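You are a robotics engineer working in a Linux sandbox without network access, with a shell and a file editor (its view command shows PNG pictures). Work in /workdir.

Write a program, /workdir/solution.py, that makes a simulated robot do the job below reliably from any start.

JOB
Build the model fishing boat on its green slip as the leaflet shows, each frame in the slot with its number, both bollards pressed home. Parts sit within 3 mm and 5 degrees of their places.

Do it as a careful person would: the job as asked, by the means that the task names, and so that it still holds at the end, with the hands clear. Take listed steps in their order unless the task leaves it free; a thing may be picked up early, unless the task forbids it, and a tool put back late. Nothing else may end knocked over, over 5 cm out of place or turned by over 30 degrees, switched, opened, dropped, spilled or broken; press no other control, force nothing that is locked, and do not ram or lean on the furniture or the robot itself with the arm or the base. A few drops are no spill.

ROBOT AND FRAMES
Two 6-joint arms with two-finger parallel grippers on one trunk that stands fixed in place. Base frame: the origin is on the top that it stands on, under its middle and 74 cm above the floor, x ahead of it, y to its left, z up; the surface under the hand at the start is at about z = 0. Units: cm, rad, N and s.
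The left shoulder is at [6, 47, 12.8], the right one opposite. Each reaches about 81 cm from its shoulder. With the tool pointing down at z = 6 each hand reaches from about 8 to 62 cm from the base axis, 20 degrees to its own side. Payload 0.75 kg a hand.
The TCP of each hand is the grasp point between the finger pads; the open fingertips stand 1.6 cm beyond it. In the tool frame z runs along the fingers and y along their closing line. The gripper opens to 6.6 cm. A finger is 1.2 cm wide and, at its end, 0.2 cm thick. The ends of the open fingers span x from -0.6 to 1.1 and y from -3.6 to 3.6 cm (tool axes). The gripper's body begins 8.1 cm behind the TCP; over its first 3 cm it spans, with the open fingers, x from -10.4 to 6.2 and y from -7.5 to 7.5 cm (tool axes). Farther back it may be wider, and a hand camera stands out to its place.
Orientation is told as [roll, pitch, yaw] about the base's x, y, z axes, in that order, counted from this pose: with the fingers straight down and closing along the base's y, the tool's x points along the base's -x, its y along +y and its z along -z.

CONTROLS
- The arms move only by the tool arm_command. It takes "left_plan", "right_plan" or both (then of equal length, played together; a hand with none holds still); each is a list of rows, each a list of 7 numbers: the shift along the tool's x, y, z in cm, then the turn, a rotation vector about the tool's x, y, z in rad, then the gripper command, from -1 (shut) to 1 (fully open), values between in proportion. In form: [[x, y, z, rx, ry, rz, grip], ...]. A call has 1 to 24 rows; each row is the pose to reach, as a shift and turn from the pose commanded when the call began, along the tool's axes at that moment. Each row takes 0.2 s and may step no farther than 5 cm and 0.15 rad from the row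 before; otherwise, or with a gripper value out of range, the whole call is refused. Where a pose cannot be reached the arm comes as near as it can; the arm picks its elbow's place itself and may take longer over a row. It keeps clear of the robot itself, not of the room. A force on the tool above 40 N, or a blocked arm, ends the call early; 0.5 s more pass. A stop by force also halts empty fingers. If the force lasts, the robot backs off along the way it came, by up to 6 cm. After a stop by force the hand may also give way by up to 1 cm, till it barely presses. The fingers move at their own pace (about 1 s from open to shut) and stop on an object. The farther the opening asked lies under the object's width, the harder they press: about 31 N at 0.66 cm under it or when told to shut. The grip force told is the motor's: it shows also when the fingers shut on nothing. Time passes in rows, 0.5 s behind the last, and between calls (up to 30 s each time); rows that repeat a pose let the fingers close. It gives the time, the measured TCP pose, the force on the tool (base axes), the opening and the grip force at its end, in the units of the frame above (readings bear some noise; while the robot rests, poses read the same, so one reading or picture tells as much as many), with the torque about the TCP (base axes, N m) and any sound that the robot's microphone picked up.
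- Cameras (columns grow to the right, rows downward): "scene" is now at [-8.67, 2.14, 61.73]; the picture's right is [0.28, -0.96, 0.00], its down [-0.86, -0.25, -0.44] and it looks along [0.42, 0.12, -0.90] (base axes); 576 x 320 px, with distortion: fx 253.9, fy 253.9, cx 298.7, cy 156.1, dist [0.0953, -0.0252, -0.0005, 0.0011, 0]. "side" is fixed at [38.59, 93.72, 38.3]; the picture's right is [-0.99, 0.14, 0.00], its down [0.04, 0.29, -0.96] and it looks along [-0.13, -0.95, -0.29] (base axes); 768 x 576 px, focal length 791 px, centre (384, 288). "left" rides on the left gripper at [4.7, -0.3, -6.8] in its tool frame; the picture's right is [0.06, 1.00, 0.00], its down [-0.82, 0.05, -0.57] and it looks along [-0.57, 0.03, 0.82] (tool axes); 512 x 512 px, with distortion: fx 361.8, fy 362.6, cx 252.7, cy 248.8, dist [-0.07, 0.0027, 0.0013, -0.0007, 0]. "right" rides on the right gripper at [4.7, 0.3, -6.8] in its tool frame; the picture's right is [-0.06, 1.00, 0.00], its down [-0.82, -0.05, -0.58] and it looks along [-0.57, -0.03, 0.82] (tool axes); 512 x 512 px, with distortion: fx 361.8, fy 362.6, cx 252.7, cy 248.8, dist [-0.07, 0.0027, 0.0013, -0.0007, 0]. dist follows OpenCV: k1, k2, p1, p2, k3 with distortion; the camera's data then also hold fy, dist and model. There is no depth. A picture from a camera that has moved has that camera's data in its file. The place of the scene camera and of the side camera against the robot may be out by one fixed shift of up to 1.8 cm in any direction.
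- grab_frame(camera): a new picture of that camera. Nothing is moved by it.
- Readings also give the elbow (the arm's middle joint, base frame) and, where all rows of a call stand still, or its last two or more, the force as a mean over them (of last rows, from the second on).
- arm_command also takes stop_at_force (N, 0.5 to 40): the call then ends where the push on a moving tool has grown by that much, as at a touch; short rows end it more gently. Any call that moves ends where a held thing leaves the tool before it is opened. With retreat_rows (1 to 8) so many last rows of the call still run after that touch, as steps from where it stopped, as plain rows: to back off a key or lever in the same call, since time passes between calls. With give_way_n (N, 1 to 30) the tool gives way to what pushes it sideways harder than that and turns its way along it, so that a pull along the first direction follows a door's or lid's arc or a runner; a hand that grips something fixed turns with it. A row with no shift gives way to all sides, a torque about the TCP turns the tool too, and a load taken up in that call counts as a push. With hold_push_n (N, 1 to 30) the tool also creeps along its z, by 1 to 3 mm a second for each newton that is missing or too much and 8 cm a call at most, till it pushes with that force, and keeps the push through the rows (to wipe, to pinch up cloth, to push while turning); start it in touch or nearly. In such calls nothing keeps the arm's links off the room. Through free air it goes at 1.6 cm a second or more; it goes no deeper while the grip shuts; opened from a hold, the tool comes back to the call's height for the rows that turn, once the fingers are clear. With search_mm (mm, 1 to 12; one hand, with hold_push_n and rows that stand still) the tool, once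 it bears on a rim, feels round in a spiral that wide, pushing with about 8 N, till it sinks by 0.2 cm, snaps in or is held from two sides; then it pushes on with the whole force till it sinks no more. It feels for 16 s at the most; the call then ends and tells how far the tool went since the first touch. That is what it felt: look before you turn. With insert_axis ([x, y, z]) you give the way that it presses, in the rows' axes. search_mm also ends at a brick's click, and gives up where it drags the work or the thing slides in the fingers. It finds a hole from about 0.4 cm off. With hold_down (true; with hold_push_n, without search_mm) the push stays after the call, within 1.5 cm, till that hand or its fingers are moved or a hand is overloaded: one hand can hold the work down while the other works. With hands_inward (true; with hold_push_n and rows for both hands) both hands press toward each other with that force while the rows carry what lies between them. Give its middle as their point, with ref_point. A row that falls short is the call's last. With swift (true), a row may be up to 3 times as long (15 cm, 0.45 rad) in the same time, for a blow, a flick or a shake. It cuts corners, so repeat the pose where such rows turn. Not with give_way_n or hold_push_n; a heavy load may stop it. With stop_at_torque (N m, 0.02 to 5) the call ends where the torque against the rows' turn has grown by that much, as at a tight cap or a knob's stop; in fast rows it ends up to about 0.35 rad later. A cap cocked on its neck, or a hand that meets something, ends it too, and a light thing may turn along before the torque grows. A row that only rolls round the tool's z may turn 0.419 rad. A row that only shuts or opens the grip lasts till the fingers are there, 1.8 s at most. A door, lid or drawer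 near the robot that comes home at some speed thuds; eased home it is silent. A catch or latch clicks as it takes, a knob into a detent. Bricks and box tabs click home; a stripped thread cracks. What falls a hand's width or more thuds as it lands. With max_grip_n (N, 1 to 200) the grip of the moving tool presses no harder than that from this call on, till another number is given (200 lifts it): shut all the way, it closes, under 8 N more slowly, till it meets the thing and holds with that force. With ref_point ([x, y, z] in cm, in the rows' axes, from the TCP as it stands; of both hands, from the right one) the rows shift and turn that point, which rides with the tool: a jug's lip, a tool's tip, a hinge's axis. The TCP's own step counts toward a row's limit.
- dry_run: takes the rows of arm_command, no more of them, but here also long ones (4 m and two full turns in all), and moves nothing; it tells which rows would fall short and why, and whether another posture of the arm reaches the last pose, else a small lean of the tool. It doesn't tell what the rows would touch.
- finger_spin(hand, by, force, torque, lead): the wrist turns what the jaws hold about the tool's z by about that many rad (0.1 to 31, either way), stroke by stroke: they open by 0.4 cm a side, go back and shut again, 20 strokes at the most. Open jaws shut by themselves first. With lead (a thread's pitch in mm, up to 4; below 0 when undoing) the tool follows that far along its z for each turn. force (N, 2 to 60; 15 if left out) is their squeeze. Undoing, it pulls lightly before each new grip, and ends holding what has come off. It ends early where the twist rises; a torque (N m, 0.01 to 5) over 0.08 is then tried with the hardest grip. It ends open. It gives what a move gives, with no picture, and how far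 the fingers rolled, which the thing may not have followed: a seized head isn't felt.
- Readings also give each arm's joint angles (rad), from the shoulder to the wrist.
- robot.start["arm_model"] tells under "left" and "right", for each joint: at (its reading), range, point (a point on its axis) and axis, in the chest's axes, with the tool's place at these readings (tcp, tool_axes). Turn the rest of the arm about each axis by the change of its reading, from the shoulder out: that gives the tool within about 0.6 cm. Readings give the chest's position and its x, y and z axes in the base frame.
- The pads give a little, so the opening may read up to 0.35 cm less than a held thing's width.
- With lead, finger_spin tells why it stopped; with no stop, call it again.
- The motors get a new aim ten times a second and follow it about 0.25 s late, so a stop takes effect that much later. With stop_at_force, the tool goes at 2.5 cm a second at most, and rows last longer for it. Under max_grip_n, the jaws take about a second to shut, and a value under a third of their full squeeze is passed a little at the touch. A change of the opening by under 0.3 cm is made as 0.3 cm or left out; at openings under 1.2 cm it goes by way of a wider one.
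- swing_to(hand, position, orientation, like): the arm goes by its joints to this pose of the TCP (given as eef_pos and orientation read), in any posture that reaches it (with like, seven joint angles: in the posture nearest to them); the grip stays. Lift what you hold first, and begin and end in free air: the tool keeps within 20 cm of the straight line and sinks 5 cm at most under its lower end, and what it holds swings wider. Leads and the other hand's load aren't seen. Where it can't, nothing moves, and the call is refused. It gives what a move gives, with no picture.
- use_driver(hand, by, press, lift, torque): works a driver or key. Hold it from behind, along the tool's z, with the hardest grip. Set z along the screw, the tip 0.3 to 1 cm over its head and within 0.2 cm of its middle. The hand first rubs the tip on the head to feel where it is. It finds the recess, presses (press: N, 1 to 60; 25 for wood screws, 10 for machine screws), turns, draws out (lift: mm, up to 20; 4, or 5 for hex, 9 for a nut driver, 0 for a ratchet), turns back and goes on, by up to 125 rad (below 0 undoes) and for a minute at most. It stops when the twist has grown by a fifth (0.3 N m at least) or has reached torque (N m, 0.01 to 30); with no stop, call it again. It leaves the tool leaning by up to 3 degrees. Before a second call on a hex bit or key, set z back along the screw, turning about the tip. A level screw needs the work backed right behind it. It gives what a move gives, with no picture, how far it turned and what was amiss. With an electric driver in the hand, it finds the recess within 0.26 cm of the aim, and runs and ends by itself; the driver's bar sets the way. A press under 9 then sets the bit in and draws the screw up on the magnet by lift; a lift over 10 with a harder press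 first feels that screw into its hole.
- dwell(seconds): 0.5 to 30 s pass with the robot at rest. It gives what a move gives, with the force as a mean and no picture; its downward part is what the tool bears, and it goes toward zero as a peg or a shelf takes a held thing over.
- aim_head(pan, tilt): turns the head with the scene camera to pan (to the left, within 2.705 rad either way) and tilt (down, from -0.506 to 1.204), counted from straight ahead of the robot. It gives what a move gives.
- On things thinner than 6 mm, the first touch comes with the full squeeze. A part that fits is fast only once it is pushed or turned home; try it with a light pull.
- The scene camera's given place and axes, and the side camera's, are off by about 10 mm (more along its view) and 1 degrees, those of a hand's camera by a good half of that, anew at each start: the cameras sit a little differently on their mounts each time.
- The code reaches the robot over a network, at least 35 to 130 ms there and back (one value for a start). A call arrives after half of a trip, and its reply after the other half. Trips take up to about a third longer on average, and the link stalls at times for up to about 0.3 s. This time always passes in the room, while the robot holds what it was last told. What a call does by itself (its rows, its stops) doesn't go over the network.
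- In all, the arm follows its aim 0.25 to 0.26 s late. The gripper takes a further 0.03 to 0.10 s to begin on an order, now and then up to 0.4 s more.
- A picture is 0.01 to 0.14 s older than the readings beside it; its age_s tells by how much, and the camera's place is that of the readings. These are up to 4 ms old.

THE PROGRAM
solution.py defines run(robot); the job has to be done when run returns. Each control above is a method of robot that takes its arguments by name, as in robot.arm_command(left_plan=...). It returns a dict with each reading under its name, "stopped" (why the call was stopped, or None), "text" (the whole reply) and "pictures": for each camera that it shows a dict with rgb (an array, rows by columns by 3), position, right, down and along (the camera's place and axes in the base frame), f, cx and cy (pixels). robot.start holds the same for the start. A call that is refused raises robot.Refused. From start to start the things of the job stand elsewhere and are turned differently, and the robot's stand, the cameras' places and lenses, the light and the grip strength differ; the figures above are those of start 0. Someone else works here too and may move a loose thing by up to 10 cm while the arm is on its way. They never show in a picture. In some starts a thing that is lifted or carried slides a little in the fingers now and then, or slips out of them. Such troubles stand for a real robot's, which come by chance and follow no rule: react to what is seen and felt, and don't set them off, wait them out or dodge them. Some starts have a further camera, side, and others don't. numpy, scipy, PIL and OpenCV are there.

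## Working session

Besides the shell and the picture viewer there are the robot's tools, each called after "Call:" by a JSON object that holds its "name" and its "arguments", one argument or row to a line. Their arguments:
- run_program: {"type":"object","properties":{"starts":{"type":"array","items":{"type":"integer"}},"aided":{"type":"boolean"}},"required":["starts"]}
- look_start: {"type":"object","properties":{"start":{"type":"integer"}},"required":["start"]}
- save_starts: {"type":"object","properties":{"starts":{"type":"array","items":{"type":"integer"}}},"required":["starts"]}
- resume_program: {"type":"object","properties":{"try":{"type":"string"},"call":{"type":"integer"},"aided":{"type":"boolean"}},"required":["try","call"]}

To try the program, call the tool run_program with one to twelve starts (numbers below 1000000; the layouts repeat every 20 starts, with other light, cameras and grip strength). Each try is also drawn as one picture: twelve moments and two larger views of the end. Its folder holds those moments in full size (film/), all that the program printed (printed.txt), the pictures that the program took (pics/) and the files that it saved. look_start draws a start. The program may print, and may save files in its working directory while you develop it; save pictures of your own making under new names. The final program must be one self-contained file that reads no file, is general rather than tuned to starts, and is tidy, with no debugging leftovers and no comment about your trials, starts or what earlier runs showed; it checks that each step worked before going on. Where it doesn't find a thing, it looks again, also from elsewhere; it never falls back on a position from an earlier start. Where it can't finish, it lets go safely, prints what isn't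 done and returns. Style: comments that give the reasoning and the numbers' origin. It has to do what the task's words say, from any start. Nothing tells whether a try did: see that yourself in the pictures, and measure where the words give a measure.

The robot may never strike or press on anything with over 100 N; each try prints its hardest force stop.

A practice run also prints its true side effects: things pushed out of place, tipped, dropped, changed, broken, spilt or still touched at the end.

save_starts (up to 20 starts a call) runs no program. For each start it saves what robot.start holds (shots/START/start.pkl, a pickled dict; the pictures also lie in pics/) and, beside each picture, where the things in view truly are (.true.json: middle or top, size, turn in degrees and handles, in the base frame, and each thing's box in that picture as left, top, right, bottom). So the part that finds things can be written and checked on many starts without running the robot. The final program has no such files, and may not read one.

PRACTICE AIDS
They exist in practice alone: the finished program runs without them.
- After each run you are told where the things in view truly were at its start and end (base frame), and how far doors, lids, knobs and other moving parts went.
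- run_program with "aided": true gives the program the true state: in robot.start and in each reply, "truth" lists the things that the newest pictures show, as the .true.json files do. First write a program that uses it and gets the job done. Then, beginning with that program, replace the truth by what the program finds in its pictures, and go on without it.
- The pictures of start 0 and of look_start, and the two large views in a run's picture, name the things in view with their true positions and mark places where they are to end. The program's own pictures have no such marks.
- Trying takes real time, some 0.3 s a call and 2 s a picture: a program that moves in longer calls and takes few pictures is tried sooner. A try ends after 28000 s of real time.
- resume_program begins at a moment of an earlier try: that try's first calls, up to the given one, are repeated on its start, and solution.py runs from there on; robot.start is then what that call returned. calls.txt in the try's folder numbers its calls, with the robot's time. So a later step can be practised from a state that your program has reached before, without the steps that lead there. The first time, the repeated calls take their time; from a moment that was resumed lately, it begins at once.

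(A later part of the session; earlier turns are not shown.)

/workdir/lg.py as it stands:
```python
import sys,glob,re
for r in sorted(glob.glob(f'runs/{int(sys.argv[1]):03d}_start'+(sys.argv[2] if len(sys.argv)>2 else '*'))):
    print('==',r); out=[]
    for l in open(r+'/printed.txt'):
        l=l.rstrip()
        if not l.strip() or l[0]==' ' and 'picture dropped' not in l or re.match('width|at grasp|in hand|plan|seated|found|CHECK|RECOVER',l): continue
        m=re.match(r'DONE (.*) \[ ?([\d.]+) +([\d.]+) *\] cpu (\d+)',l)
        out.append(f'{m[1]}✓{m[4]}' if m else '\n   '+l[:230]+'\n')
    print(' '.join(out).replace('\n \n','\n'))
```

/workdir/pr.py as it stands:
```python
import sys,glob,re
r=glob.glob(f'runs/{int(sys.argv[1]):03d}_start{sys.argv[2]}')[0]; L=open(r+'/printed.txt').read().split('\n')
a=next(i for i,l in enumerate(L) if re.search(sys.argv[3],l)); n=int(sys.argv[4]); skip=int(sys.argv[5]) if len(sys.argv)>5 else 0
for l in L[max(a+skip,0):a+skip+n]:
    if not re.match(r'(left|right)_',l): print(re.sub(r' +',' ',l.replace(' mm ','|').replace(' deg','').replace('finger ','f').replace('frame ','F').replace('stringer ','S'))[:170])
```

```bash
cd /workdir; python lg.py 33 | grep -v "^ *\(left\|right\)_" | sed 's/✓[0-9]*/✓/g' | cut -c1-220
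```

```text
== runs/033_start100

   BEGUN 54 [-23.2  -5. ]
 keel✓ frame 1✓ frame 2✓ frame 3✓ frame 4✓ frame 5✓ frame 6✓ 
   stringer 1: the fingers did not shut on it
   stringer 1: the fingers did not shut on it
 stringer 1✓ stringer 2✓ deck✓ wheelhouse✓ 
   hatch: the fingers did not shut on it
   hatch: the fingers did not shut on it
   hatch: the fingers did not shut on it
   hatch: the fingers did not shut on it
   hatch: the fingers did not shut on it
   hatch: the fingers did not shut on it
   hatch: the fingers did not shut on it
   FAILED hatch [46.02 19.8 ] cpu 250
   funnel: it is not where it was
 funnel✓ roof✓ bollard 1✓ 
   lay bollard 2 [20.3 -7.9  1.4] [1.  0.  0.1] 2.78
 bollard 2✓ 
   tall mast: it is not where it was
   tall mast: it is not where it was
   tall mast: it is not where it was
   tall mast: it is not where it was
 tall mast✓ short mast✓ 
   review set() {'funnel': [0.04, 0.26], 'roof': [0.11, 0.38], 'bollard 1': [0.01, 0.02], 'bollard 2': [0.03, 0.33], 'tall mast': [0.02, 0.22], 'short mast': [0.02, 0.19]}
   hatch: neither hand can get at it
   refuted hatch [ 27.3 -39.8  -0. ]
 hatch✓ 
   review set() {'hatch': [0.06, 0.89], 'funnel': [0.05, 0.13], 'roof': [0.13, 0.87], 'bollard 1': [0.02, 0.68], 'bollard 2': [0.04, 0.76], 'tall mast': [0.06, 0.86], 'short mast': [0.01, 0.48]}
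   NOT DONE []

== runs/033_start102

   refuted bollard 1 [ -6.2 -25.1   0.5]
   refuted bollard 1 [-18.2 -51.8   1.2]
   BEGUN 68 [-28.    5.2]
 keel✓ 
   pass frame 1 4.1
 frame 1✓ 
   pass frame 2 4.1
 frame 2✓ 
   frame 3: it does not go down
   frame 3: the boat is not where it was
   frame 3: the slip is not where it was
   frame 3: the slip is not where it was
   frame 3: the slip is not where it was
   frame 3: the slip is not where it was
   frame 3: the slip is not where it was
   FAILED frame 3 [58.41 38.28] cpu 170
   lay frame 3 [-12.2  13.5   1.1] [0.5  0.01 0.87] 9.5
   NOT DONE ['frame 3', 'frame 4', 'frame 5', 'frame 6', 'stringer 1', 'stringer 2', 'deck', 'wheelhouse', 'hatch', 'funnel', 'roof', 'bollard 1', 'bollard 2', 'tall mast', 'short mast']

== runs/033_start103

      picture dropped
   BEGUN 49 [-23.3  10.2]
 keel✓ frame 1✓ frame 2✓ 
   pass frame 3 4.12
 frame 3✓ 
   frame 4: it does not go down
   frame 4: the slip is not where it was
   frame 4: the slip is not where it was
   frame 4: the slip is not where it was
   frame 4: the slip is not where it was
   frame 4: the slip is not where it was
   frame 4: the slip is not where it was
   FAILED frame 4 [60.08 45.56] cpu 157
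   lay frame 4 [-12.5  17.    1.5] [ 0.51 -0.01  0.86] 8.53
   NOT DONE ['frame 4', 'frame 5', 'frame 6', 'stringer 1', 'stringer 2', 'deck', 'wheelhouse', 'hatch', 'funnel', 'roof', 'bollard 1', 'bollard 2', 'tall mast', 'short mast']

== runs/033_start104

   BEGUN 45 [-28.4  10.2]
 keel✓ frame 1✓ 
   pass frame 2 4.09
 frame 2✓ 
   pass frame 3 4.08
 frame 3✓ 
   frame 4: it does not go down
   frame 4: it does not go down
   frame 4: it does not go down
   frame 4: the slip is not where it was
   frame 4: the slip is not where it was
   frame 4: the slip is not where it was
   frame 4: the slip is not where it was
   FAILED frame 4 [59.76 65.18] cpu 143
   lay frame 4 [-12.6  15.9   2.9] [ 0.79 -0.01  0.61] 10.59
   NOT DONE ['frame 4', 'frame 5', 'frame 6', 'stringer 1', 'stringer 2', 'deck', 'wheelhouse', 'hatch', 'funnel', 'roof', 'bollard 1', 'bollard 2', 'tall mast', 'short mast']

== runs/033_start105

   refuted bollard 1 [ -7.5 -12.8   0.6]
   refuted bollard 1 [ -7.7 -42.6   0.6]
   refuted bollard 1 [ -7.1 -43.9   0.6]
   STOP [ 0.83 -0.21  2.05  0.05  1.57  0.92] [ 0.79 -0.09  2.02  0.16  1.58  0.7 ] t: 152.1
   Looking about: the right arm stopped short: None
   BEGUN 58 [-23.  -0.]
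 keel✓ 
   pass frame 1 4.38
 frame 1✓ frame 2✓ frame 3✓ 
   frame 4: it does not go down
 frame 4✓ frame 5✓ frame 6✓ stringer 1✓ stringer 2✓ deck✓ wheelhouse✓ hatch✓ funnel✓ roof✓ bollard 1✓ bollard 2✓ tall mast✓ short mast✓ 
   review set() {'hatch': [0.08, 0.63], 'funnel': [0.04, 0.09], 'roof': [0.08, 0.61], 'bollard 1': [0.02, 0.19], 'bollard 2': [0.01, 0.08], 'tall mast': [0.01, 0.12], 'short mast': [0.02, 0.16]}
   NOT DONE []

== runs/033_start106

      picture dropped
      picture dropped
      picture dropped
   refuted bollard 2 [-10.  -12.    1.2]
   refuted bollard 2 [  0.6 -10.8   3.6]
   refuted bollard 2 [-17.8 -51.5   1.2]
   refuted bollard 2 [-12.2 -46.2   0.6]
   refuted bollard 2 [-12.6 -46.5   0.6]
   refuted bollard 2 [  0.7 -10.6   3.6]
   BEGUN 83 [-28.1   5.2]
 keel✓ 
   pass frame 1 4.13
 frame 1✓ 
   pass frame 2 4.13
 frame 2✓ 
   frame 3: it does not go down
 frame 3✓ frame 4✓ frame 5✓ frame 6✓ stringer 1✓ 
   stringer 2: it does not go down
   stringer 2: it does not go down
 stringer 2✓ deck✓ wheelhouse✓ hatch✓ funnel✓ roof✓ 
   STOP [ 0.52 -0.33  2.8   1.26  0.33  1.53] [ 0.52 -0.41  2.73  1.    0.45  1.76] t: 2052.2
   bollard 1: the right arm stopped short: None
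   bollard 1: the fingers did not shut on it
   STOP [-0.01 -0.45  1.76  0.04  1.59  0.  ] [ 0.11 -0.41  1.68  0.04  1.59 -0.09] t: 2102.1
 bollard 1✓ bollard 2✓ tall mast✓ short mast✓ 
   review set() {'hatch': [0.05, 0.67], 'funnel': [0.05, 0.17], 'roof': [0.07, 0.65], 'bollard 1': [0.02, 0.04], 'bollard 2': [0.03, 0.05], 'tall mast': [0.01, 0.01], 'short mast': [0.03, 0.27]}
   NOT DONE []

== runs/033_start107

   refuted hatch [  2.4 -15.7   3.5]
   BEGUN 48 [-27.9   5. ]
 keel✓ 
   pass frame 1 4.1
 frame 1✓ 
   pass frame 2 4.11
 frame 2✓ frame 3✓ frame 4✓ frame 5✓ frame 6✓ stringer 1✓ 
   stringer 2: it does not go down
 stringer 2✓ deck✓ wheelhouse✓ hatch✓ funnel✓ roof✓ bollard 1✓ bollard 2✓ 
   tall mast: it is not where it was
   tall mast: it is not where it was
   tall mast: it is not where it was
   tall mast: it is not where it was
   tall mast: it is not where it was
   tall mast: it is not where it was
   tall mast: it is not where it was
   FAILED tall mast [5.97 5.48] cpu 340
 short mast✓ 
   review set() {'hatch': [0.05, 0.58], 'funnel': [0.02, 0.32], 'roof': [0.09, 0.8], 'bollard 1': [0.03, 0.08], 'bollard 2': [0.01, 0.15], 'short mast': [0.02, 0.32]}
   tall mast: it is not where it was
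   tall mast: it is not where it was
   tall mast: it is not where it was
   tall mast: it is not where it was
   tall mast: it is not where it was
   tall mast: it is not where it was
   tall mast: it is not where it was
   FAILED tall mast [2.71 0.26] cpu 459
   review set() {'hatch': [0.09, 0.96], 'funnel': [0.04, 0.3], 'roof': [0.1, 0.81], 'bollard 1': [0.05, 0.75], 'bollard 2': [0.03, 0.7], 'short mast': [0.03, 0.27]}
   tall mast: it is not where it was
   tall mast: it is not where it was
   tall mast: it is not where it was
   tall mast: it is not where it was
   tall mast: it is not where it was
   tall mast: it is not where it was
   tall mast: it is not where it was
   FAILED tall mast [2.98 0.19] cpu 524
   review set() {'hatch': [0.06, 0.56], 'funnel': [0.04, 0.39], 'roof': [0.08, 0.68], 'bollard 1': [0.05, 1.29], 'bollard 2': [0.05, 1.1], 'short mast': [0.03, 0.2]}
   lay tall mast [ 15.8 -22.6   1. ] [ 0.41 -0.2   0.89] 9.38
   NOT DONE ['tall mast']

== runs/033_start108

   BEGUN 52 [-28.3  -4.9]
 keel✓ frame 1✓ frame 2✓ frame 3✓ frame 4✓ frame 5✓ frame 6✓ stringer 1✓ stringer 2✓ deck✓ wheelhouse✓ hatch✓ funnel✓ 
   roof: it does not go down
 roof✓ bollard 1✓ 
   lay bollard 2 [ 17.6 -17.    1.4] [1.  0.  0.1] 2.92
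   bollard 2: it does not go home
 bollard 2✓ tall mast✓ short mast✓ 
   review set() {'hatch': [0.06, 0.7], 'funnel': [0.04, 0.38], 'roof': [0.07, 0.43], 'bollard 1': [0.02, 0.13], 'bollard 2': [0.03, 0.18], 'tall mast': [0.03, 0.14], 'short mast': [0.02, 0.06]}
   NOT DONE []

== runs/033_start109

   BEGUN 44 [-28.6   5. ]
 keel✓ 
   pass frame 1 4.08
 frame 1✓ 
   pass frame 2 4.12
   frame 2: it is not where it was
 frame 2✓ frame 3✓ frame 4✓ frame 5✓ frame 6✓ 
   stringer 1: it does not go down
 stringer 1✓ stringer 2✓ deck✓ wheelhouse✓ hatch✓ funnel✓ roof✓ bollard 1✓ 
   lay bollard 2 [ 19.  -11.2   1.4] [0.96 0.26 0.1 ] 3.29
 bollard 2✓ tall mast✓ short mast✓ 
   review set() {'hatch': [0.07, 0.84], 'funnel': [0.02, 0.05], 'roof': [0.07, 0.26], 'bollard 1': [0.01, 0.15], 'bollard 2': [0.03, 0.28], 'tall mast': [0.02, 0.04], 'short mast': [0.04, 0.2]}
   NOT DONE []

== runs/033_start110

   BEGUN 45 [-28.1   5. ]
 keel✓ 
   pass frame 1 4.12
 frame 1✓ 
   pass frame 2 4.12
 frame 2✓ frame 3✓ frame 4✓ frame 5✓ frame 6✓ stringer 1✓ stringer 2✓ deck✓ wheelhouse✓ hatch✓ funnel✓ roof✓ bollard 1✓ bollard 2✓ tall mast✓ short mast✓ 
   review set() {'hatch': [0.08, 0.63], 'funnel': [0.03, 0.25], 'roof': [0.07, 0.46], 'bollard 1': [0.02, 0.16], 'bollard 2': [0.01, 0.2], 'tall mast': [0.02, 0.18], 'short mast': [0.01, 0.2]}
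   NOT DONE []
```

```bash
cd /workdir; for s in 102 103 104; do python pr.py 33 $s "does not go down" 34 -30 | cut -c1-150; echo; done
```

```text
DONE F2 [0. 0.] cpu 99
CHECKPOINT frame2 call 217
plan F3 left 1.23 put 0.77 [1.4 0. 3.8] [-0.5 0. -0.87] [-0.87 0. 0.5 ]
 [78 l F3] jump 2.1 
 [79 l F3] jump 0.5 
at grasp [ 0.2 -1.4 -2.4]|[ 0.3 0.3 -0.1]
width 0.42 30.9
 [80 l F3] jump 0.9 F3:0.48/231
in hand [ 0.3 -0.2 -1.4]|[ 0.1 -0.7 0. ]
 [81 l F3] jump 2.8 deck:0.50/253 F3:0.67/299 boat:0.96/914
 [82 r F3] jump 0.8 F3:0.86/204 boat:0.91/554
 sway 0.37
 [83 l F3] jump 1.1 deck:0.50/246 F3:0.64/299 boat:0.93/937
 [84 r F3] jump 0.2 F3:0.90/198 boat:0.92/557
 off [[-0.3, 0.9, 5.0], [-0.3, 0.8, 5.0]] [-1.0, 7.2, -3.3] grip [-0.4 0.1 0.6]|[ 0.1 0.6 -0.1]
 [85 l F3] jump 1.0 deck:0.50/239 F3:0.66/297 boat:0.94/936
 [86 r F3] jump 0.2 F3:0.89/193 boat:0.91/563
 off [[-0.2, 0.5, 1.7], [-0.2, 0.5, 1.7]] [1.8, -6.2, -1.8] grip [-0.4 0.1 0.7]|[ 0.1 0.6 -0.1]
 sink 0.97
 [87 r F3] jump 0.1 F3:0.88/190 boat:0.95/565
 off [[-0.3, 2.0, 55.6], [-0.3, 2.0, 55.7]] [0.4, -2.1, 4.3] grip [-0.5 0.1 0.8]|[ 0. 0.7 -0. ]
 feel stopped in row 2 (left hand): it sank and bears again, or is held from two sides; the commanded pose is now the measured one
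 [88 r F3] jump 0.1 F3:0.95/122 boat:0.85/782
 off [[0.4, -0.1, 4.0], [0.4, -0.0, 4.0]] [0.6, -2.3, 0.2] grip [-0.5 0.2 0.8]|[-0. 0.4 0.3]
 sink 0.7
 [89 r F3] jump 0.1 F3:0.94/120 boat:0.88/804
 off [[0.3, 0.0, 4.1], [0.3, 0.1, 4.2]] [-0.9, 2.2, 4.2] grip [-0.5 0.2 0.9]|[-0.2 0.1 0.3]
 sink 1.12
 [90 r F3] jump 0.2 F3:0.96/125 boat:0.86/754
 off [[-0.3, 0.5, 8.4], [-0.3, 0.4, 8.6]] [-3.4, 18.2, -4.4] grip [-0.6 0.1 1. ]|[-0.5 0.2 0.3]
F3: it does not go down
RECOVER F3
CHECKPOINT trouble1 call 275
 [91 r F3] jump 0.6 boat:0.44/1091

 [87 l F4] jump 4.7 F4:0.74/164 left f+:0.53/178 boat:0.91/805
 [88 r F4] jump 0.7 F4:0.96/216 left f+:0.51/65 boat:0.86/1053
 sway 0.46
 [89 l F4] jump 0.5 deck:0.52/253 F4:0.76/155 left f+:0.51/179 boat:0.92/883
 [90 r F4] jump 0.4 F4:0.93/199 boat:0.86/1078
 off [[-0.3, 0.8, 0.2], [-0.3, 0.9, 0.3]] [1.8, -11.1, 1.6] grip [-0.2 -0. 0.4]|[-0.1 0.3 -0. ]
 [91 l F4] jump 0.4 deck:0.53/254 F4:0.81/154 left f+:0.54/180 boat:0.92/882
 [92 r F4] jump 0.1 F4:0.94/200 boat:0.87/1078
 off [[-0.3, -0.5, -0.0], [-0.3, -0.5, 0.2]] [0.9, -1.8, 0.7] grip [-0.2 -0. 0.4]|[-0. 0.3 0. ]
 sink 0.81
 [93 r F4] jump 0.1 F4:0.93/191 boat:0.87/1089
 off [[-0.1, -0.3, 50.8], [-0.1, -0.3, 51.0]] [-0.9, 10.5, -0.7] grip [-0.4 -0.1 0.4]|[0. 0.4 0.2]
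 sink 0.49
 [94 r F4] jump 0.1 F4:0.88/187 boat:0.86/1103
 off [[0.3, 0.4, 45.5], [0.3, 0.4, 45.5]] [-0.4, 12.2, -1.3] grip [-0.5 -0.2 0.4]|[-0. 0.5 0.2]
 [95 l F4] jump 0.6 deck:0.52/198 F4:0.78/149 left f+:0.48/180 boat:0.89/972
 [96 r F4] jump 0.3 F4:0.92/157 boat:0.86/1122
 off [[0.2, -0.5, 1.4], [0.2, -0.6, 1.6]] [-0.7, 3.5, -2.8] grip [-0.3 -0.1 0.4]|[-0.1 0.5 0.2]
 sink 0.95
 [97 r F4] jump 0.2 F4:0.92/154 boat:0.88/1144
 off [[-0.8, -0.5, 25.5], [-0.8, -0.5, 25.7]] [-0.6, 7.9, 0.3] grip [-0.4 -0.2 0.2]|[-0.2 0.5 0.2]
 feel stopped in row 2 (left hand): it sank and bears again, or is held from two sides; the commanded pose is now the measured one
 [98 r F4] jump 0.1 F4:0.89/141 boat:0.88/1163
 off [[-0.3, -0.5, 15.1], [-0.3, -0.6, 15.5]] [-0.4, 3.6, -1.1] grip [-0.6 -0.3 0.2]|[-0.3 0.6 0.3]
 sink 1.83
 [99 r F4] jump 0.1 F4:0.90/135 boat:0.87/1171
 off [[-0.0, 0.3, 8.2], [-0.0, 0.1, 8.1]] [1.6, -13.9, 3.3] grip [-0.6 -0.3 0.2]|[-0.4 0.5 0.4]
 sink 1.52
 [100 r F4] jump 0.1 F4:0.89/133 boat:0.88/1174
 off [[-0.1, 0.2, 4.5], [-0.1, 0.1, 4.5]] [0.1, -6.5, 5.9] grip [-0.7 -0.3 0.4]|[-0.5 0.6 0.4]
F4: it does not go down
RECOVER F4
CHECKPOINT trouble1 call 278
 [101 r F4] jump 0.8 boat:0.35/1182

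 [88 l F4] jump 1.7 
 [89 l F4] jump 1.3 
at grasp [-0.1 -0.9 -0.6]|[ 0.4 0. -0.2]
width 0.42 32.6
 [90 l F4] jump 1.1 F4:0.64/245
in hand [ 0.3 -0.1 -0.2]|[-0. 1.9 0.2]
 [91 l F4] jump 3.4 F4:0.60/322 boat:0.90/711
 [92 r F4] jump 1.2 F4:0.96/204 boat:0.84/926
 sway 0.50
 [93 l F4] jump 1.6 F4:0.74/338 boat:0.94/795
 [94 r F4] jump 0.2 F4:0.92/187 boat:0.84/929
 off [[-0.9, -0.6, -0.6], [-0.9, -0.6, -0.6]] [0.0, -4.9, 1.0] grip [ 0. -0.2 -0.3]|[-0.3 3.9 -0.1]
 [95 l F4] jump 0.5 F4:0.75/345 boat:0.94/808
 [96 r F4] jump 0.3 F4:0.94/186 boat:0.85/928
 off [[-0.3, -0.7, -0.9], [-0.3, -0.7, -0.9]] [0.3, -4.8, -2.1] grip [ 0. -0.2 -0.3]|[-0.2 3.9 -0.1]
 [97 l F4] jump 0.5 F4:0.76/344 boat:0.93/801
 [98 r F4] jump 0.2 F4:0.97/189 boat:0.84/939
 off [[-0.2, -0.5, 0.2], [-0.2, -0.5, 0.2]] [-0.9, 6.7, -2.9] grip [ 0.1 -0.2 -0.3]|[-0.2 3.8 -0.1]
 sink 0.82
 [99 r F4] jump 0.0 F4:0.95/197 boat:0.84/929
 off [[-0.1, 1.0, 53.9], [-0.1, 1.1, 54.0]] [-0.6, 2.3, 2.1] grip [-0. -0.2 -0.3]|[-0.4 3.9 -0.2]
 feel stopped in row 2 (left hand): it sank and bears again, or is held from two sides; the commanded pose is now the measured one
 [100 r F4] jump 0.2 F4:0.93/160 boat:0.87/968
 off [[-0.1, 0.2, 14.4], [-0.1, 0.5, 14.5]] [-0.7, -0.7, 0.1] grip [-0.2 -0.1 -0.3]|[-0.2 3.9 -0.1]
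 sink 1.75
 [101 r F4] jump 0.1 F4:0.98/172 boat:0.83/950
 off [[-0.3, 1.3, 22.8], [-0.3, 1.3, 23.0]] [-2.2, 15.5, 2.0] grip [-0.3 -0.2 -0.2]|[-0.4 4. 0. ]
 sink 2.99
 [102 r F4] jump 0.0 F4:0.97/171 boat:0.87/951
 off [[-0.2, 1.1, 21.6], [-0.2, 1.0, 21.8]] [-3.4, 6.1, 7.7] grip [-0.3 -0.3 -0.2]|[-0.8 4.1 -0.1]
F4: it does not go down
RECOVER F4
CHECKPOINT trouble1 call 311
 [103 r F4] jump 0.9 boat:0.95/1026
```

```bash
cd /workdir; wc -l src/*.py; cat src/arm.py
```

```text
   156 src/arm.py
   348 src/belief.py
    78 src/dev.py
   193 src/find.py
   120 src/grasp.py
   551 src/job.py
   148 src/kin.py
   171 src/kit.py
   140 src/mesh.py
   136 src/room.py
   290 src/scout.py
   225 src/sight.py
  2556 total
from room import *

# ---- Moving the arms ----

SOME_JOINTS = np.arange(1, 64)[:, None] >> np.arange(6) & 1          # every choice of one or more joints


class Trouble(Exception):
    """A step did not go as planned."""


class Arm:
    """Drives one arm by its joint angles, since that is where sag and friction act."""

    # From moves in free air (rad): how far each joint hangs under its full load, and trails when it has moved.
    SAG = np.array([0, -0.027, -0.008, -0.012, -0.010, 0])
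    DRAG = np.array([0.004, 0.009, 0.006, 0.0025, 0.002, 0.004])
    STIFFNESS = 25000                  # N cm for each rad by which the shoulder or the elbow is held back

    def __init__(self, robot, belief, hand):
        self.robot, self.belief, self.hand = robot, belief, hand
        self.aim, self.grip, self.reply = belief.q[hand], 1.0, robot.start
        self.trim, self.pull = np.zeros(6), np.zeros(6)

    def note(self, reply):
        self.reply = reply
        for hand in HANDS:
            self.belief.read(hand, joints(reply, hand), reply[hand + '_width'])

    def aims(self, way):
        """The commands that lead the joints from where they are along these true angles."""
        way = np.array(way)
        moves = np.diff(np.vstack([self.belief.angles(self.hand), way]), axis=0)
        self.pull, aims = np.zeros(6), []
        for q, move in zip(way, moves):
            self.pull = (self.pull + move / 0.004).clip(-1, 1)
            q = q - self.belief.error(self.hand, q)
            aims.append(q + self.SAG * Belief.load(self.hand, q) + self.DRAG * self.pull + self.trim)
        return aims

    def swing(self, q):
        """Goes to these joint readings by an absolute command, so that the commanded pose is known afterwards."""
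        T = fk(self.hand, q)
        turn = Rot.from_matrix(T[:3, :3] @ np.diag([-1.0, 1, -1])).as_euler('xyz')
        self.note(self.robot.swing_to(hand=self.hand, position=T[:3, 3].tolist(), orientation=turn.tolist(),
                                      like=np.insert(q, 2, 0).tolist()))
        self.aim, self.trim = q, np.zeros(6)

    def play(self, aims, **options):
        """Plays one row for each aim."""
        for k in range(0, len(aims), 24):
            T = fk(self.hand, self.aim)
            rows = [difference(T, fk(self.hand, q)).tolist() + [self.grip] for q in aims[k:k + 24]]
            self.note(self.robot.arm_command(**{self.hand + '_plan': rows}, **options))
            self.aim = aims[k + len(rows) - 1]
            q = self.belief.q[self.hand]
            if self.reply['stopped'] or np.linalg.norm((self.aim - q) * LEVER) > 6:
                debug('STOP', self.aim.round(2), q.round(2), self.reply.get('text', '')[:400])
                self.aim, self.pull = q, np.zeros(6)
                raise Trouble(f"the {self.hand} arm stopped short: {self.reply['stopped']}")

    def follow(self, way, step):
        """Moves along a close chain of true joint angles, by about step (cm) a row, easing in and out."""
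        chain = np.array([self.aim] + self.aims(way))
        T = fk(self.hand, chain)
        length = np.maximum(np.linalg.norm(np.diff(T[:, :3, 3], axis=0), axis=1) / step,
                            np.linalg.norm(rotvec(inv(T[:-1]) @ T[1:]), axis=1) / min(0.05 * step, 0.12))
        length = np.r_[0, np.cumsum(length + 1e-9)]
        count = int(length[-1]) + 3
        pace = np.minimum(np.minimum(np.arange(1, count + 1), np.arange(count, 0, -1)), 2)
        at = np.cumsum(pace) / pace.sum() * length[-1]
        self.play(list(np.column_stack([np.interp(at, length, column) for column in chain.T])))

    def line(self, T):
        """True joint angles along the straight line from where the tool is to T."""
        start = self.belief.tool(self.hand)
        step = difference(start, T)
        count = int(np.linalg.norm(step * (1, 1, 1, 10, 10, 10)) / 0.3) + 1
        way = self.belief.solve(self.hand, np.array([start @ nudge(step * (k + 1) / count) for k in range(count)]))
        if np.abs(np.diff(np.vstack([self.belief.angles(self.hand), way]), axis=0)).max() > 0.3:
            raise Trouble(f'the {self.hand} arm cannot go straight there')
        return way

    def slide(self, T, step=0.6, learn=True):
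        """A straight move. In free air, what it misses by goes into the next command."""
        way = self.line(T)
        moved = np.abs(way[-1] - self.belief.angles(self.hand)) > 0.004
        self.follow(way, step)
        if learn:
            self.trim += (0.6 * np.where(moved, 1, 0.5) * (way[-1] - self.belief.angles(self.hand))).clip(-0.006, 0.006)

    def inch(self, step):
        """Turns some joints a little. The others are eased to the middle of their dead bands, where they stick."""
        pull, self.pull = self.pull, np.sign(step)
        aim = self.aim + self.DRAG * (self.pull - pull) * (1, 1, 1, 0, 0, 1)
        count = int(np.linalg.norm(step * LEVER) / 0.25) + 1
        # The wrist follows a small turn only with the next shift of the tool, so the shoulder rocks in its dead band.
        rock = np.eye(6)[1] * 0.006 * (-self.pull[1] or 1)
        self.play([aim + step * (k + 1) / count for k in range(count)] + [aim + step + rock, aim + step])

    def levers(self, point):
        """How a point that rides with the tool moves for a radian of each joint."""
        twists = adjoint(self.belief.value['stand']) @ joint_twists(self.hand, self.belief.angles(self.hand))
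        return twists[:3] - skew(point) @ twists[3:]

    def align(self, points, goals, near):
        """Brings points of the tool's frame to within near of their goals sideways, and 4 times that in height.

        A joint sticks and slips, and lands about 2 mrad off; so each try turns only the joints that are worth it."""
        weights = np.array([1, 1, 0.25])
        for _ in range(15):
            P = apply(self.belief.tool(self.hand), points)
            miss = (goals - P) * weights
            if np.linalg.norm(miss, axis=1).max() < near:
                break
            J = np.concatenate([self.levers(p) * weights[:, None] for p in P] + [2 * np.eye(6)]) * SOME_JOINTS[:, None]
            wanted = np.r_[miss.ravel(), np.zeros(6)]
            steps = np.linalg.pinv(J) @ wanted * SOME_JOINTS
            left = np.einsum('nij,nj->ni', J, steps) - wanted
            step = steps[((left ** 2).sum(1) + (0.002 ** 2 * J ** 2).sum((1, 2))).argmin()]
            self.inch(step)

    def lower(self, point, depth):
        """Lowers a point by the shoulder alone. That is about as high as the deck, so the point goes straight down."""
        self.inch(np.eye(6)[1] * depth / -self.levers(point)[2, 1])

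    def arc(self, point, height):
        """The motion that lower undoes: the shoulder alone raises a point by this height."""
        shoulder = self.belief.value['stand'] @ links(self.hand, self.belief.angles(self.hand))[1]
        return shoulder @ pose(R=rot(EY * height / self.levers(point)[2, 1])) @ inv(shoulder)

    def push(self, point, force):
        """Adds to the force with which an upright tool presses down on a point, and adds no force sideways."""
        self.inch(-force * self.levers(point)[2] * (0, 1, 1, 0, 0, 0) / self.STIFFNESS)

    def feel(self):
        """Lets the robot feel round for the hole that a held part rests beside."""
        down = fk(self.hand, self.aim)[:3, :3].T @ -EZ
        self.note(self.robot.arm_command(**{self.hand + '_plan': [[0, 0, 0, 0, 0, 0, self.grip]] * 2},
                                         hold_push_n=4, search_mm=2.5, insert_axis=down.tolist()))
        debug('      feel', self.reply['stopped'])
        self.aim, self.pull = self.belief.q[self.hand], np.zeros(6)
        # Only a stop leaves the commanded pose at the measured one.
        if not self.reply['stopped']:
            self.swing(self.aim + self.SAG * Belief.load(self.hand, self.aim))

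    def jaws(self, opening):
        grip = float(np.clip(2 * opening / WIDEST - 1, -1, 1))
        if grip != self.grip:
            self.grip = grip
            self.play([self.aim] * 2)

    def shut(self, force):
        self.grip = -1.0
        self.play([self.aim], max_grip_n=force)
        self.play([self.aim] * 2)
```

```bash
cd /workdir; sed -n 1,330p src/job.py
```

```text
from contextlib import suppress
from scout import *

# ---- The job ----

# From a part's middle to the farthest place where it meets its seat.
REACH = dict(keel=(0, 8.8, 0), frame=(0.5, 0, 0), stringer=(0, 8.8, 0), deck=(0, 16, 0), wheelhouse=(2, 2.6, 0),
             hatch=(1.6, 1.8, 0), roof=(2, 2.6, 0), funnel=(0, 0, 0), bollard=(0, 0, 0), mast=(0, 0, 0))
ON_TOP = ('hatch', 'funnel', 'roof', 'bollard 1', 'bollard 2', 'tall mast', 'short mast')
SHUT = 0.15                      # fingers that read less than this hold nothing; the thinnest part is 0.5 cm
PASSING, LAYING = 3.0, 9.0       # the costs of passing a part to the other hand, and of laying it down to take it anew


def ends(name):
    return np.outer((1, -1), REACH[kind(name)])


def fmt(d):
    return '%s mm %s deg' % ((np.array(d[:3]) * 10).round(1), np.degrees(d[3:]).round(1))


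class Builder(Scout):
    """Takes the parts and fits them, one hand working and the other watching."""

    def __init__(self, robot):
        super().__init__(robot)
        self.last, self.done, self.whim = {}, [], 0

    def seat(self, name):
        """Where a part belongs, given where the part that carries it lies."""
        mate, place, _ = JOINTS[name]
        return self.belief.pose(mate) @ pose(place)

    def misfit(self, name):
        """How far a part is from its seat: the shift (cm) where it meets it, and its turn (degrees)."""
        offs = inv(self.seat(name)) @ self.belief.pose(name) @ turns(name)
        turn = np.linalg.norm(rotvec(offs), axis=1)
        off = offs[turn.argmin()]
        turn = np.arccos(min(off[2, 2], 1)) if is_round(name) else turn.min()
        return np.linalg.norm(apply(off, ends(name)) - ends(name), axis=1).max(), np.degrees(turn)

    def seated(self, name):
        """Whether a part is in its seat. The job allows 0.3 cm and 5 degrees; a bollard stands 0.13 cm proud at first."""
        if self.belief.holder.get(name, 'left') in HANDS:
            return False
        shift, turn = self.misfit(name)
        return shift < 0.3 and turn < 8 if kind(name) == 'bollard' else shift < 0.2 and turn < 4

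    def fasten(self, name):
        """From now on a seated part is taken to be at its very place, but for the play of its joint (0.2 mm)."""
        b = self.belief
        mate, place, _ = JOINTS[name]
        now = inv(b.pose(mate)) @ b.pose(name)
        T = pose(place) @ min(turns(name), key=lambda turn: np.linalg.norm(rotvec(inv(turn) @ now)))
        if kind(name) == 'stringer':
            T[1, 3] = now[1, 3]
        b.fasten(name, mate, T, 0.015 if name in ('keel', 'deck', 'wheelhouse') else 0.003, 0.0007)
        b.jog(0.1 if name == 'keel' else 0.02)

    # Choosing hands and grasps

    def rise(self, name):
        """How far a part must go straight up to be clear of its seat."""
        return EZ * (JOINTS[name][2][0] + 1.6)

    def lift(self, name):
        """How far a part must go straight up to be clear of what it lies in; a rack is at most 1.8 cm deep."""
        return EZ * max(3.5, self.rise(name)[2] * (self.misfit(name)[0] < 4))

    def costs(self, hand, name, places, G, widths, rise):
        """For each of these places of a part and each of these grasps, the cost of taking or leaving it so.

        After a mishap, chance is added, so that the next try differs."""
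        tools = (np.array(places)[:, None] @ G).reshape(-1, 4, 4)
        cost = ease(self.belief, self.room(hand, [name], []), tools, np.tile(widths, len(places)), rise)
        return cost.reshape(len(places), len(G)) + self.belief.rng.uniform(0, self.whim, len(G))

    def seat_costs(self, hand, name, G, widths):
        """The cost of putting a part in its seat with each grasp, for each way round."""
        return self.costs(hand, name, self.seat(name) @ turns(name), G, widths, self.rise(name))

    def put_costs(self, name):
        """For each hand, the cost of putting a part in its seat with each of its grasps."""
        G, widths, _ = grasps(name)
        # For a round part, the grasps that differ only by a turn about its axis cost the same.
        kinds, back = np.unique(twins(name) if is_round(name) else np.arange(len(G)), return_inverse=True)
        return {hand: self.seat_costs(hand, name, G[kinds], widths[kinds]).min(0)[back] for hand in HANDS}

    def passing(self, name, put, giver, width):
        """The cost of each grasp for a hand that takes a part from the other's grasp and puts it in its seat."""
        G, widths, extra = grasps(name)
        cost, k = put + extra, np.isfinite(put)
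        cost[k] += PASSING + crowding(giver, width, G[k], widths[k])
        return cost

    def plan(self, name):
        """The hand and grasp with which a part is best taken from where it lies."""
        G, widths, extra = grasps(name)
        put = self.put_costs(name)
        # A part that is hemmed in is taken with the fingers barely open.
        for narrower in (0, 0.7):
            take = {hand: self.costs(hand, name, [self.belief.pose(name)], G, widths - narrower, self.lift(name))[0] + extra
                    for hand in HANDS}
            if np.isfinite(list(take.values())).any():
                break
        laying = LAYING * (2 - layable(name, np.isfinite(np.minimum(*put.values()))))
        totals = {hand: take[hand] + np.minimum(put[hand], laying) for hand in HANDS}
        if min(total.min() for total in totals.values()) > 6:
            for hand in HANDS:
                for k in np.argsort(take[hand])[:min(np.isfinite(take[hand]).sum(), 30)]:
                    onward = self.passing(name, put[other(hand)], G[k], widths[k]).min()
                    totals[hand][k] = min(totals[hand][k], take[hand][k] + onward)
        hand = min(totals, key=lambda hand: totals[hand].min())
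        k = totals[hand].argmin()
        if not np.isfinite(totals[hand][k]):
            raise Trouble('neither hand can get at it')
        debug('plan', name, hand, totals[hand][k].round(2), 'put', put[hand][k].round(2), apply(G[k], TIP).round(1), G[k][:3, 2].round(2), G[k][:3, 0].round(2))
        return hand, G[k], widths[k]

    # Taking

    def expect(self, hand, name):
        support = self.look(hand)
        if belied(support, name):
            raise Trouble('it is not where it was')
        share, count = support.get('boat', (1, 0))
        if share < 0.25 and count > 150:
            raise Trouble('the boat is not where it was')

    def take(self, hand, name, G, width):
        b, arm = self.belief, self.arms[hand]
        giver = b.holder[name] if b.holder[name] in HANDS else None
        tools = np.array([b.pose(name) @ G @ pose((0, 0, z)) for z in (-3, -1.5, 0)])
        room, lift = self.room(hand, [name], None if giver else []), self.lift(name)
        # The fingers open as wide as they can without coming nearer to other things than to the part.
        spares = np.array([2.6, 1.9, SPARE, 0.8, 0.5])
        gaps = np.array([min(room.clearance(b.solve(hand, tools), width + spare).min(), spare / 3, 0.4) for spare in spares])
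        opening = min(width + spares[np.argmax(gaps > gaps.max() - 0.05)], WIDEST)
        if not giver:
            self.rest(other(hand))
        arm.jaws(opening)
        self.travel(hand, b.solve(hand, tools[0]))
        self.expect(hand, name)
        arm.slide(b.pose(name) @ G @ pose((0, 0, -1.2)))
        self.expect(hand, name)
        arm.slide(b.pose(name) @ G)
        debug('at grasp', fmt(difference(b.pose(name) @ G, b.tool(hand))))
        before = b.holder[name]
        b.hand_over(name, hand)
        arm.shut(25)
        debug('width', b.width[hand], arm.reply[hand + '_finger_force'])
        # The pads give, so the opening reads up to 0.35 cm less than the part's width.
        if not max(width - 0.45, 0.2) < b.width[hand] < width + 0.25:
            b.hand_over(name, before)
            arm.jaws(opening)
            raise Trouble('the fingers did not shut on it')
        # The fingers bring the part to their middle.
        b.loosen(name, (0.05, 0.15, 0.05), (0.03, 0.02, 0.03), b.tool(hand) @ pose(TIP))
        if giver:
            self.arms[giver].jaws(b.width[giver] + SPARE)
            self.arms[giver].slide(b.tool(giver) @ pose((0, 0, -4)), 1.0)
        else:
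            arm.slide(pose(lift) @ b.tool(hand), 0.8)
        self.expect(hand, name)
        debug('in hand', fmt(difference(G, inv(b.value[name]))))

    def offer(self, hand, name, G):
        """Holds a part where the other hand can take it by the grasp G, if there is such a place."""
        b, rng = self.belief, self.belief.rng
        n = 6000
        places = np.tile(np.eye(4), (n, 1, 1))
        places[:, :3, :3] = Rot.random(n, random_state=rng).as_matrix()
        places[:, :3, 3] = rng.uniform((-3, -14, 18), (14, 14, 26), (n, 3))
        tools = {hand: places @ inv(b.value[name]), other(hand): places @ G}
        q = {h: b.solve(h, tools[h]) for h in HANDS}
        back = b.solve(other(hand), tools[other(hand)] @ BACK)
        cost = sum(0.3 / slack(x).clip(1e-3) + 0.15 * (x[:, 3] ** 2 + 0.3 * x[:, 5] ** 2) for x in (*q.values(), back))
        for k in np.argsort(cost)[:20]:
            mine = self.room(hand, partner=[]).clearance(q[hand][k:k + 1], b.width[hand], self.load(hand), 3)
            theirs = self.room(other(hand), [name], [q[hand][k]]).clearance(np.array([q[other(hand)][k], back[k]]), 2.0)
            if cost[k] < 15 and mine.min() > 2.9 and theirs.min() > 0.5:
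                self.rest(other(hand))
                self.travel(hand, q[hand][k])
                return True
        return False

    def pass_on(self, hand, name):
        """Passes a part to the other hand, if that can then put it in its seat."""
        b, taker = self.belief, other(hand)
        G, widths, _ = grasps(name)
        cost = self.passing(name, self.put_costs(name)[taker], inv(b.value[name]), b.width[hand])
        for k in np.argsort(cost)[:4]:
            if cost[k] < 12 and self.offer(hand, name, G[k]):
                debug('pass', name, cost[k].round(2))
                self.take(taker, name, G[k], widths[k])
                return True
        return False

    def lay_down(self, hand):
        """Lays a held part on free ground, if possible so that a hand can take it from there to its seat."""
        b, arm, rng, n = self.belief, self.arms[hand], self.belief.rng, 4000
        name = b.held(hand)
        mesh, grip = MESHES[name], inv(b.value[name])
        # The last way to lay it is as it hangs from the fingers, though it may then fall over.
        ways = [rest @ turn for rest in resting(name) for turn in turns(name)] + [grounded(mesh, -grip[:3, 2])]
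        ways = np.array([T for T in ways if (T @ grip)[2, 2] < -0.6])
        way = rng.integers(len(ways), size=n)
        places = np.tile(np.eye(4), (n, 1, 1))
        places[:, :3, :3] = Rot.from_rotvec(rng.uniform(-np.pi, np.pi, (n, 1)) * EZ).as_matrix()
        places[:, :2, 3] = rng.uniform((-14, -30), (20, 30), (n, 2))
        places[:, 2, 3] = floor(places[:, :2, 3])
        places = places @ ways[way]
        points = apply(places, cloud(mesh, max(COARSE, mesh.radius / 6)))
        room = self.room(hand, partner=[])
        free = (room.coarse.query(points + 2 * EZ, distance_upper_bound=2)[0].min(1) > 1.9) & (np.ptp(floor(points[..., :2]), axis=1) == 0)
        free &= room.coarse.query(places[:, :3, 3] + 4 * EZ, distance_upper_bound=4)[0] > 3.5
        places, way = places[free][:400], way[free][:400]
        cost = self.costs(hand, name, pose(0.15 * EZ) @ places, grip[None], np.array([b.width[hand]]), 3.5 * EZ)[:, 0]
        cost += 5 * (way == len(ways) - 1)
        best = np.argsort(cost)[:min(np.isfinite(cost).sum(), 60)]
        if not len(best):
            raise Trouble('there is no place to lay it down')
        G, widths, extra = grasps(name)
        onward = np.full(len(best), LAYING)
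        for taker, put in self.put_costs(name).items():
            k = np.isfinite(put)
            if k.any():
                onward = np.minimum(onward, (self.costs(taker, name, places[best], G[k], widths[k], 3.5 * EZ) + (put + extra)[k]).min(1))
        place = places[best[(cost[best] + onward).argmin()]]
        debug('lay', name, place[:3, 3].round(1), place[2, :3].round(2), (cost[best] + onward).min().round(2))
        self.rest(other(hand))
        self.travel(hand, b.solve(hand, pose(3.5 * EZ) @ place @ grip))
        for height in (1.2, 0.05):
            self.look(hand)
            arm.slide(pose(height * EZ) @ place @ inv(b.value[name]), 0.5)
        self.release(hand, name, 'board')

    # Putting

    def best_seat(self, hand, name):
        """The turn of its seat in which a held part is best put down, or None if this grasp cannot do it."""
        b = self.belief
        cost = self.seat_costs(hand, name, inv(b.value[name])[None], np.array([b.width[hand] - 0.3]))[:, 0]
        return turns(name)[cost.argmin()] if np.isfinite(cost.min()) else None

    def sway(self, name, belief):
        """How uncertain (cm) the places where a part meets its seat are, mainly sideways."""
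        return max(np.linalg.norm(belief.doubt(name, JOINTS[name][0], end) * (1, 1, 0.3, 1, 1, 0))
                   for end in apply(belief.pose(name), ends(name)))

    def make_way(self, eye, name, way):
        """The free hand leaves if it is near these joint angles of the other arm."""
        if self.room(eye, [name], way).clearance(self.belief.angles(eye)[None], WIDEST, None, 3)[0] < 2.9:
            self.rest(eye)

    def watch(self, eye, name, way):
        """The free hand looks at a part, clear of the other arm's way, till the part's place against its seat is sure."""
        b = self.belief
        self.arms[eye].jaws(WIDEST)
        # Seen from above, a pin that leans looks like one that has sunk.
        where = ((11, 24), (5, 32)) if kind(name) in ('bollard', 'mast') else ((13, 24), (8, 70))
        for _ in range(3):
            # A view that can tell the part's place all by itself is wanted, since the part may slip later on.
            later = b.copy()
            later.loosen(name, 0.05, 0.01)
            point = apply(b.pose(name), (0, 0, -0.8 * (b.holder[name] in HANDS)))
            self.travel(eye, self.viewpoint(eye, point, lambda seen: self.sway(name, seen), later, *where, way))
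            self.expect(eye, name)
            debug('  sway %.2f' % (10 * self.sway(name, b)))
            if self.sway(name, b) < 0.05:
                break

    def put(self, hand, name, turn):
        """Lowers a held part into its seat, rim by rim, under the eye of the other hand."""
        b, arm, eye = self.belief, self.arms[hand], other(hand)
        mate, _, rims = JOINTS[name]
        long, pin = max(REACH[kind(name)]) > 5, kind(name) in ('bollard', 'mast')
        near = 0.07 if long else 0.04 if pin else 0.05

        def place(height):
            return self.seat(name) @ turn @ pose((0, 0, height))

        def tool(height):
            return place(height) @ inv(b.value[name])

        def off(T):
            """How far the ends of the part are beside those of the pose T, and how high above them."""
            d = apply(inv(T) @ b.pose(name), ends(name)) - ends(name)
            debug('      off', (d * 10).round(1).tolist(), arm.reply[hand + '_contact_force'], 'grip', fmt(difference(inv(grip), inv(b.value[name]))))
            return np.linalg.norm(d[:, :2], axis=1).max(), d[:, 2].max()

        def look(*cameras):
            for camera in cameras:
                self.expect(camera, name)

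        def level():
            """How high the part is after a touch, which may have moved it in the fingers and the boat too."""
            b.loosen(name, 0.03, 0.01, b.tool(hand) @ pose(TIP))
            b.jog(0.03)
            look(*(hand, eye) if pin else (eye,))
            return off(place(0))[1]

        def sink(height):
            """Lowers the part to this height, or presses with about 1 N for each missing mm; tells where it has got."""
            depth = apply(inv(place(height)), b.pose(name)[:3, 3])[2]
            debug('      sink', round(depth, 2))
            if depth > (0.7 if long else 1.1):
                arm.slide(tool(height), 0.3, False)
            else:
                arm.lower(b.pose(name)[:3, 3], max(depth, 0.1))
            return level()

        def hover(rim, aside):
            """The pose from which the shoulder alone takes the part squarely over the rim."""
            goal = aside @ place(rim - 0.1)
            return arm.arc(goal[:3, 3], 0.45) @ goal

        def enter(rim, aside):
            arm.slide(hover(rim, aside) @ inv(b.value[name]), 0.3)
            for _ in range(3):
                arm.align(apply(b.value[name], ends(name)), apply(hover(rim, aside), ends(name)), near)
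                look(hand, eye)
                if off(hover(rim, aside))[0] < 1.5 * near:
                    break
            height = sink(rim - 0.45)
            # The lead-ins are 0.2 cm deep. A part that has got into them is worth a little more force.
            if rim - 0.3 < height < rim - 0.1:
                height = sink(rim - 0.6)
            return height
```

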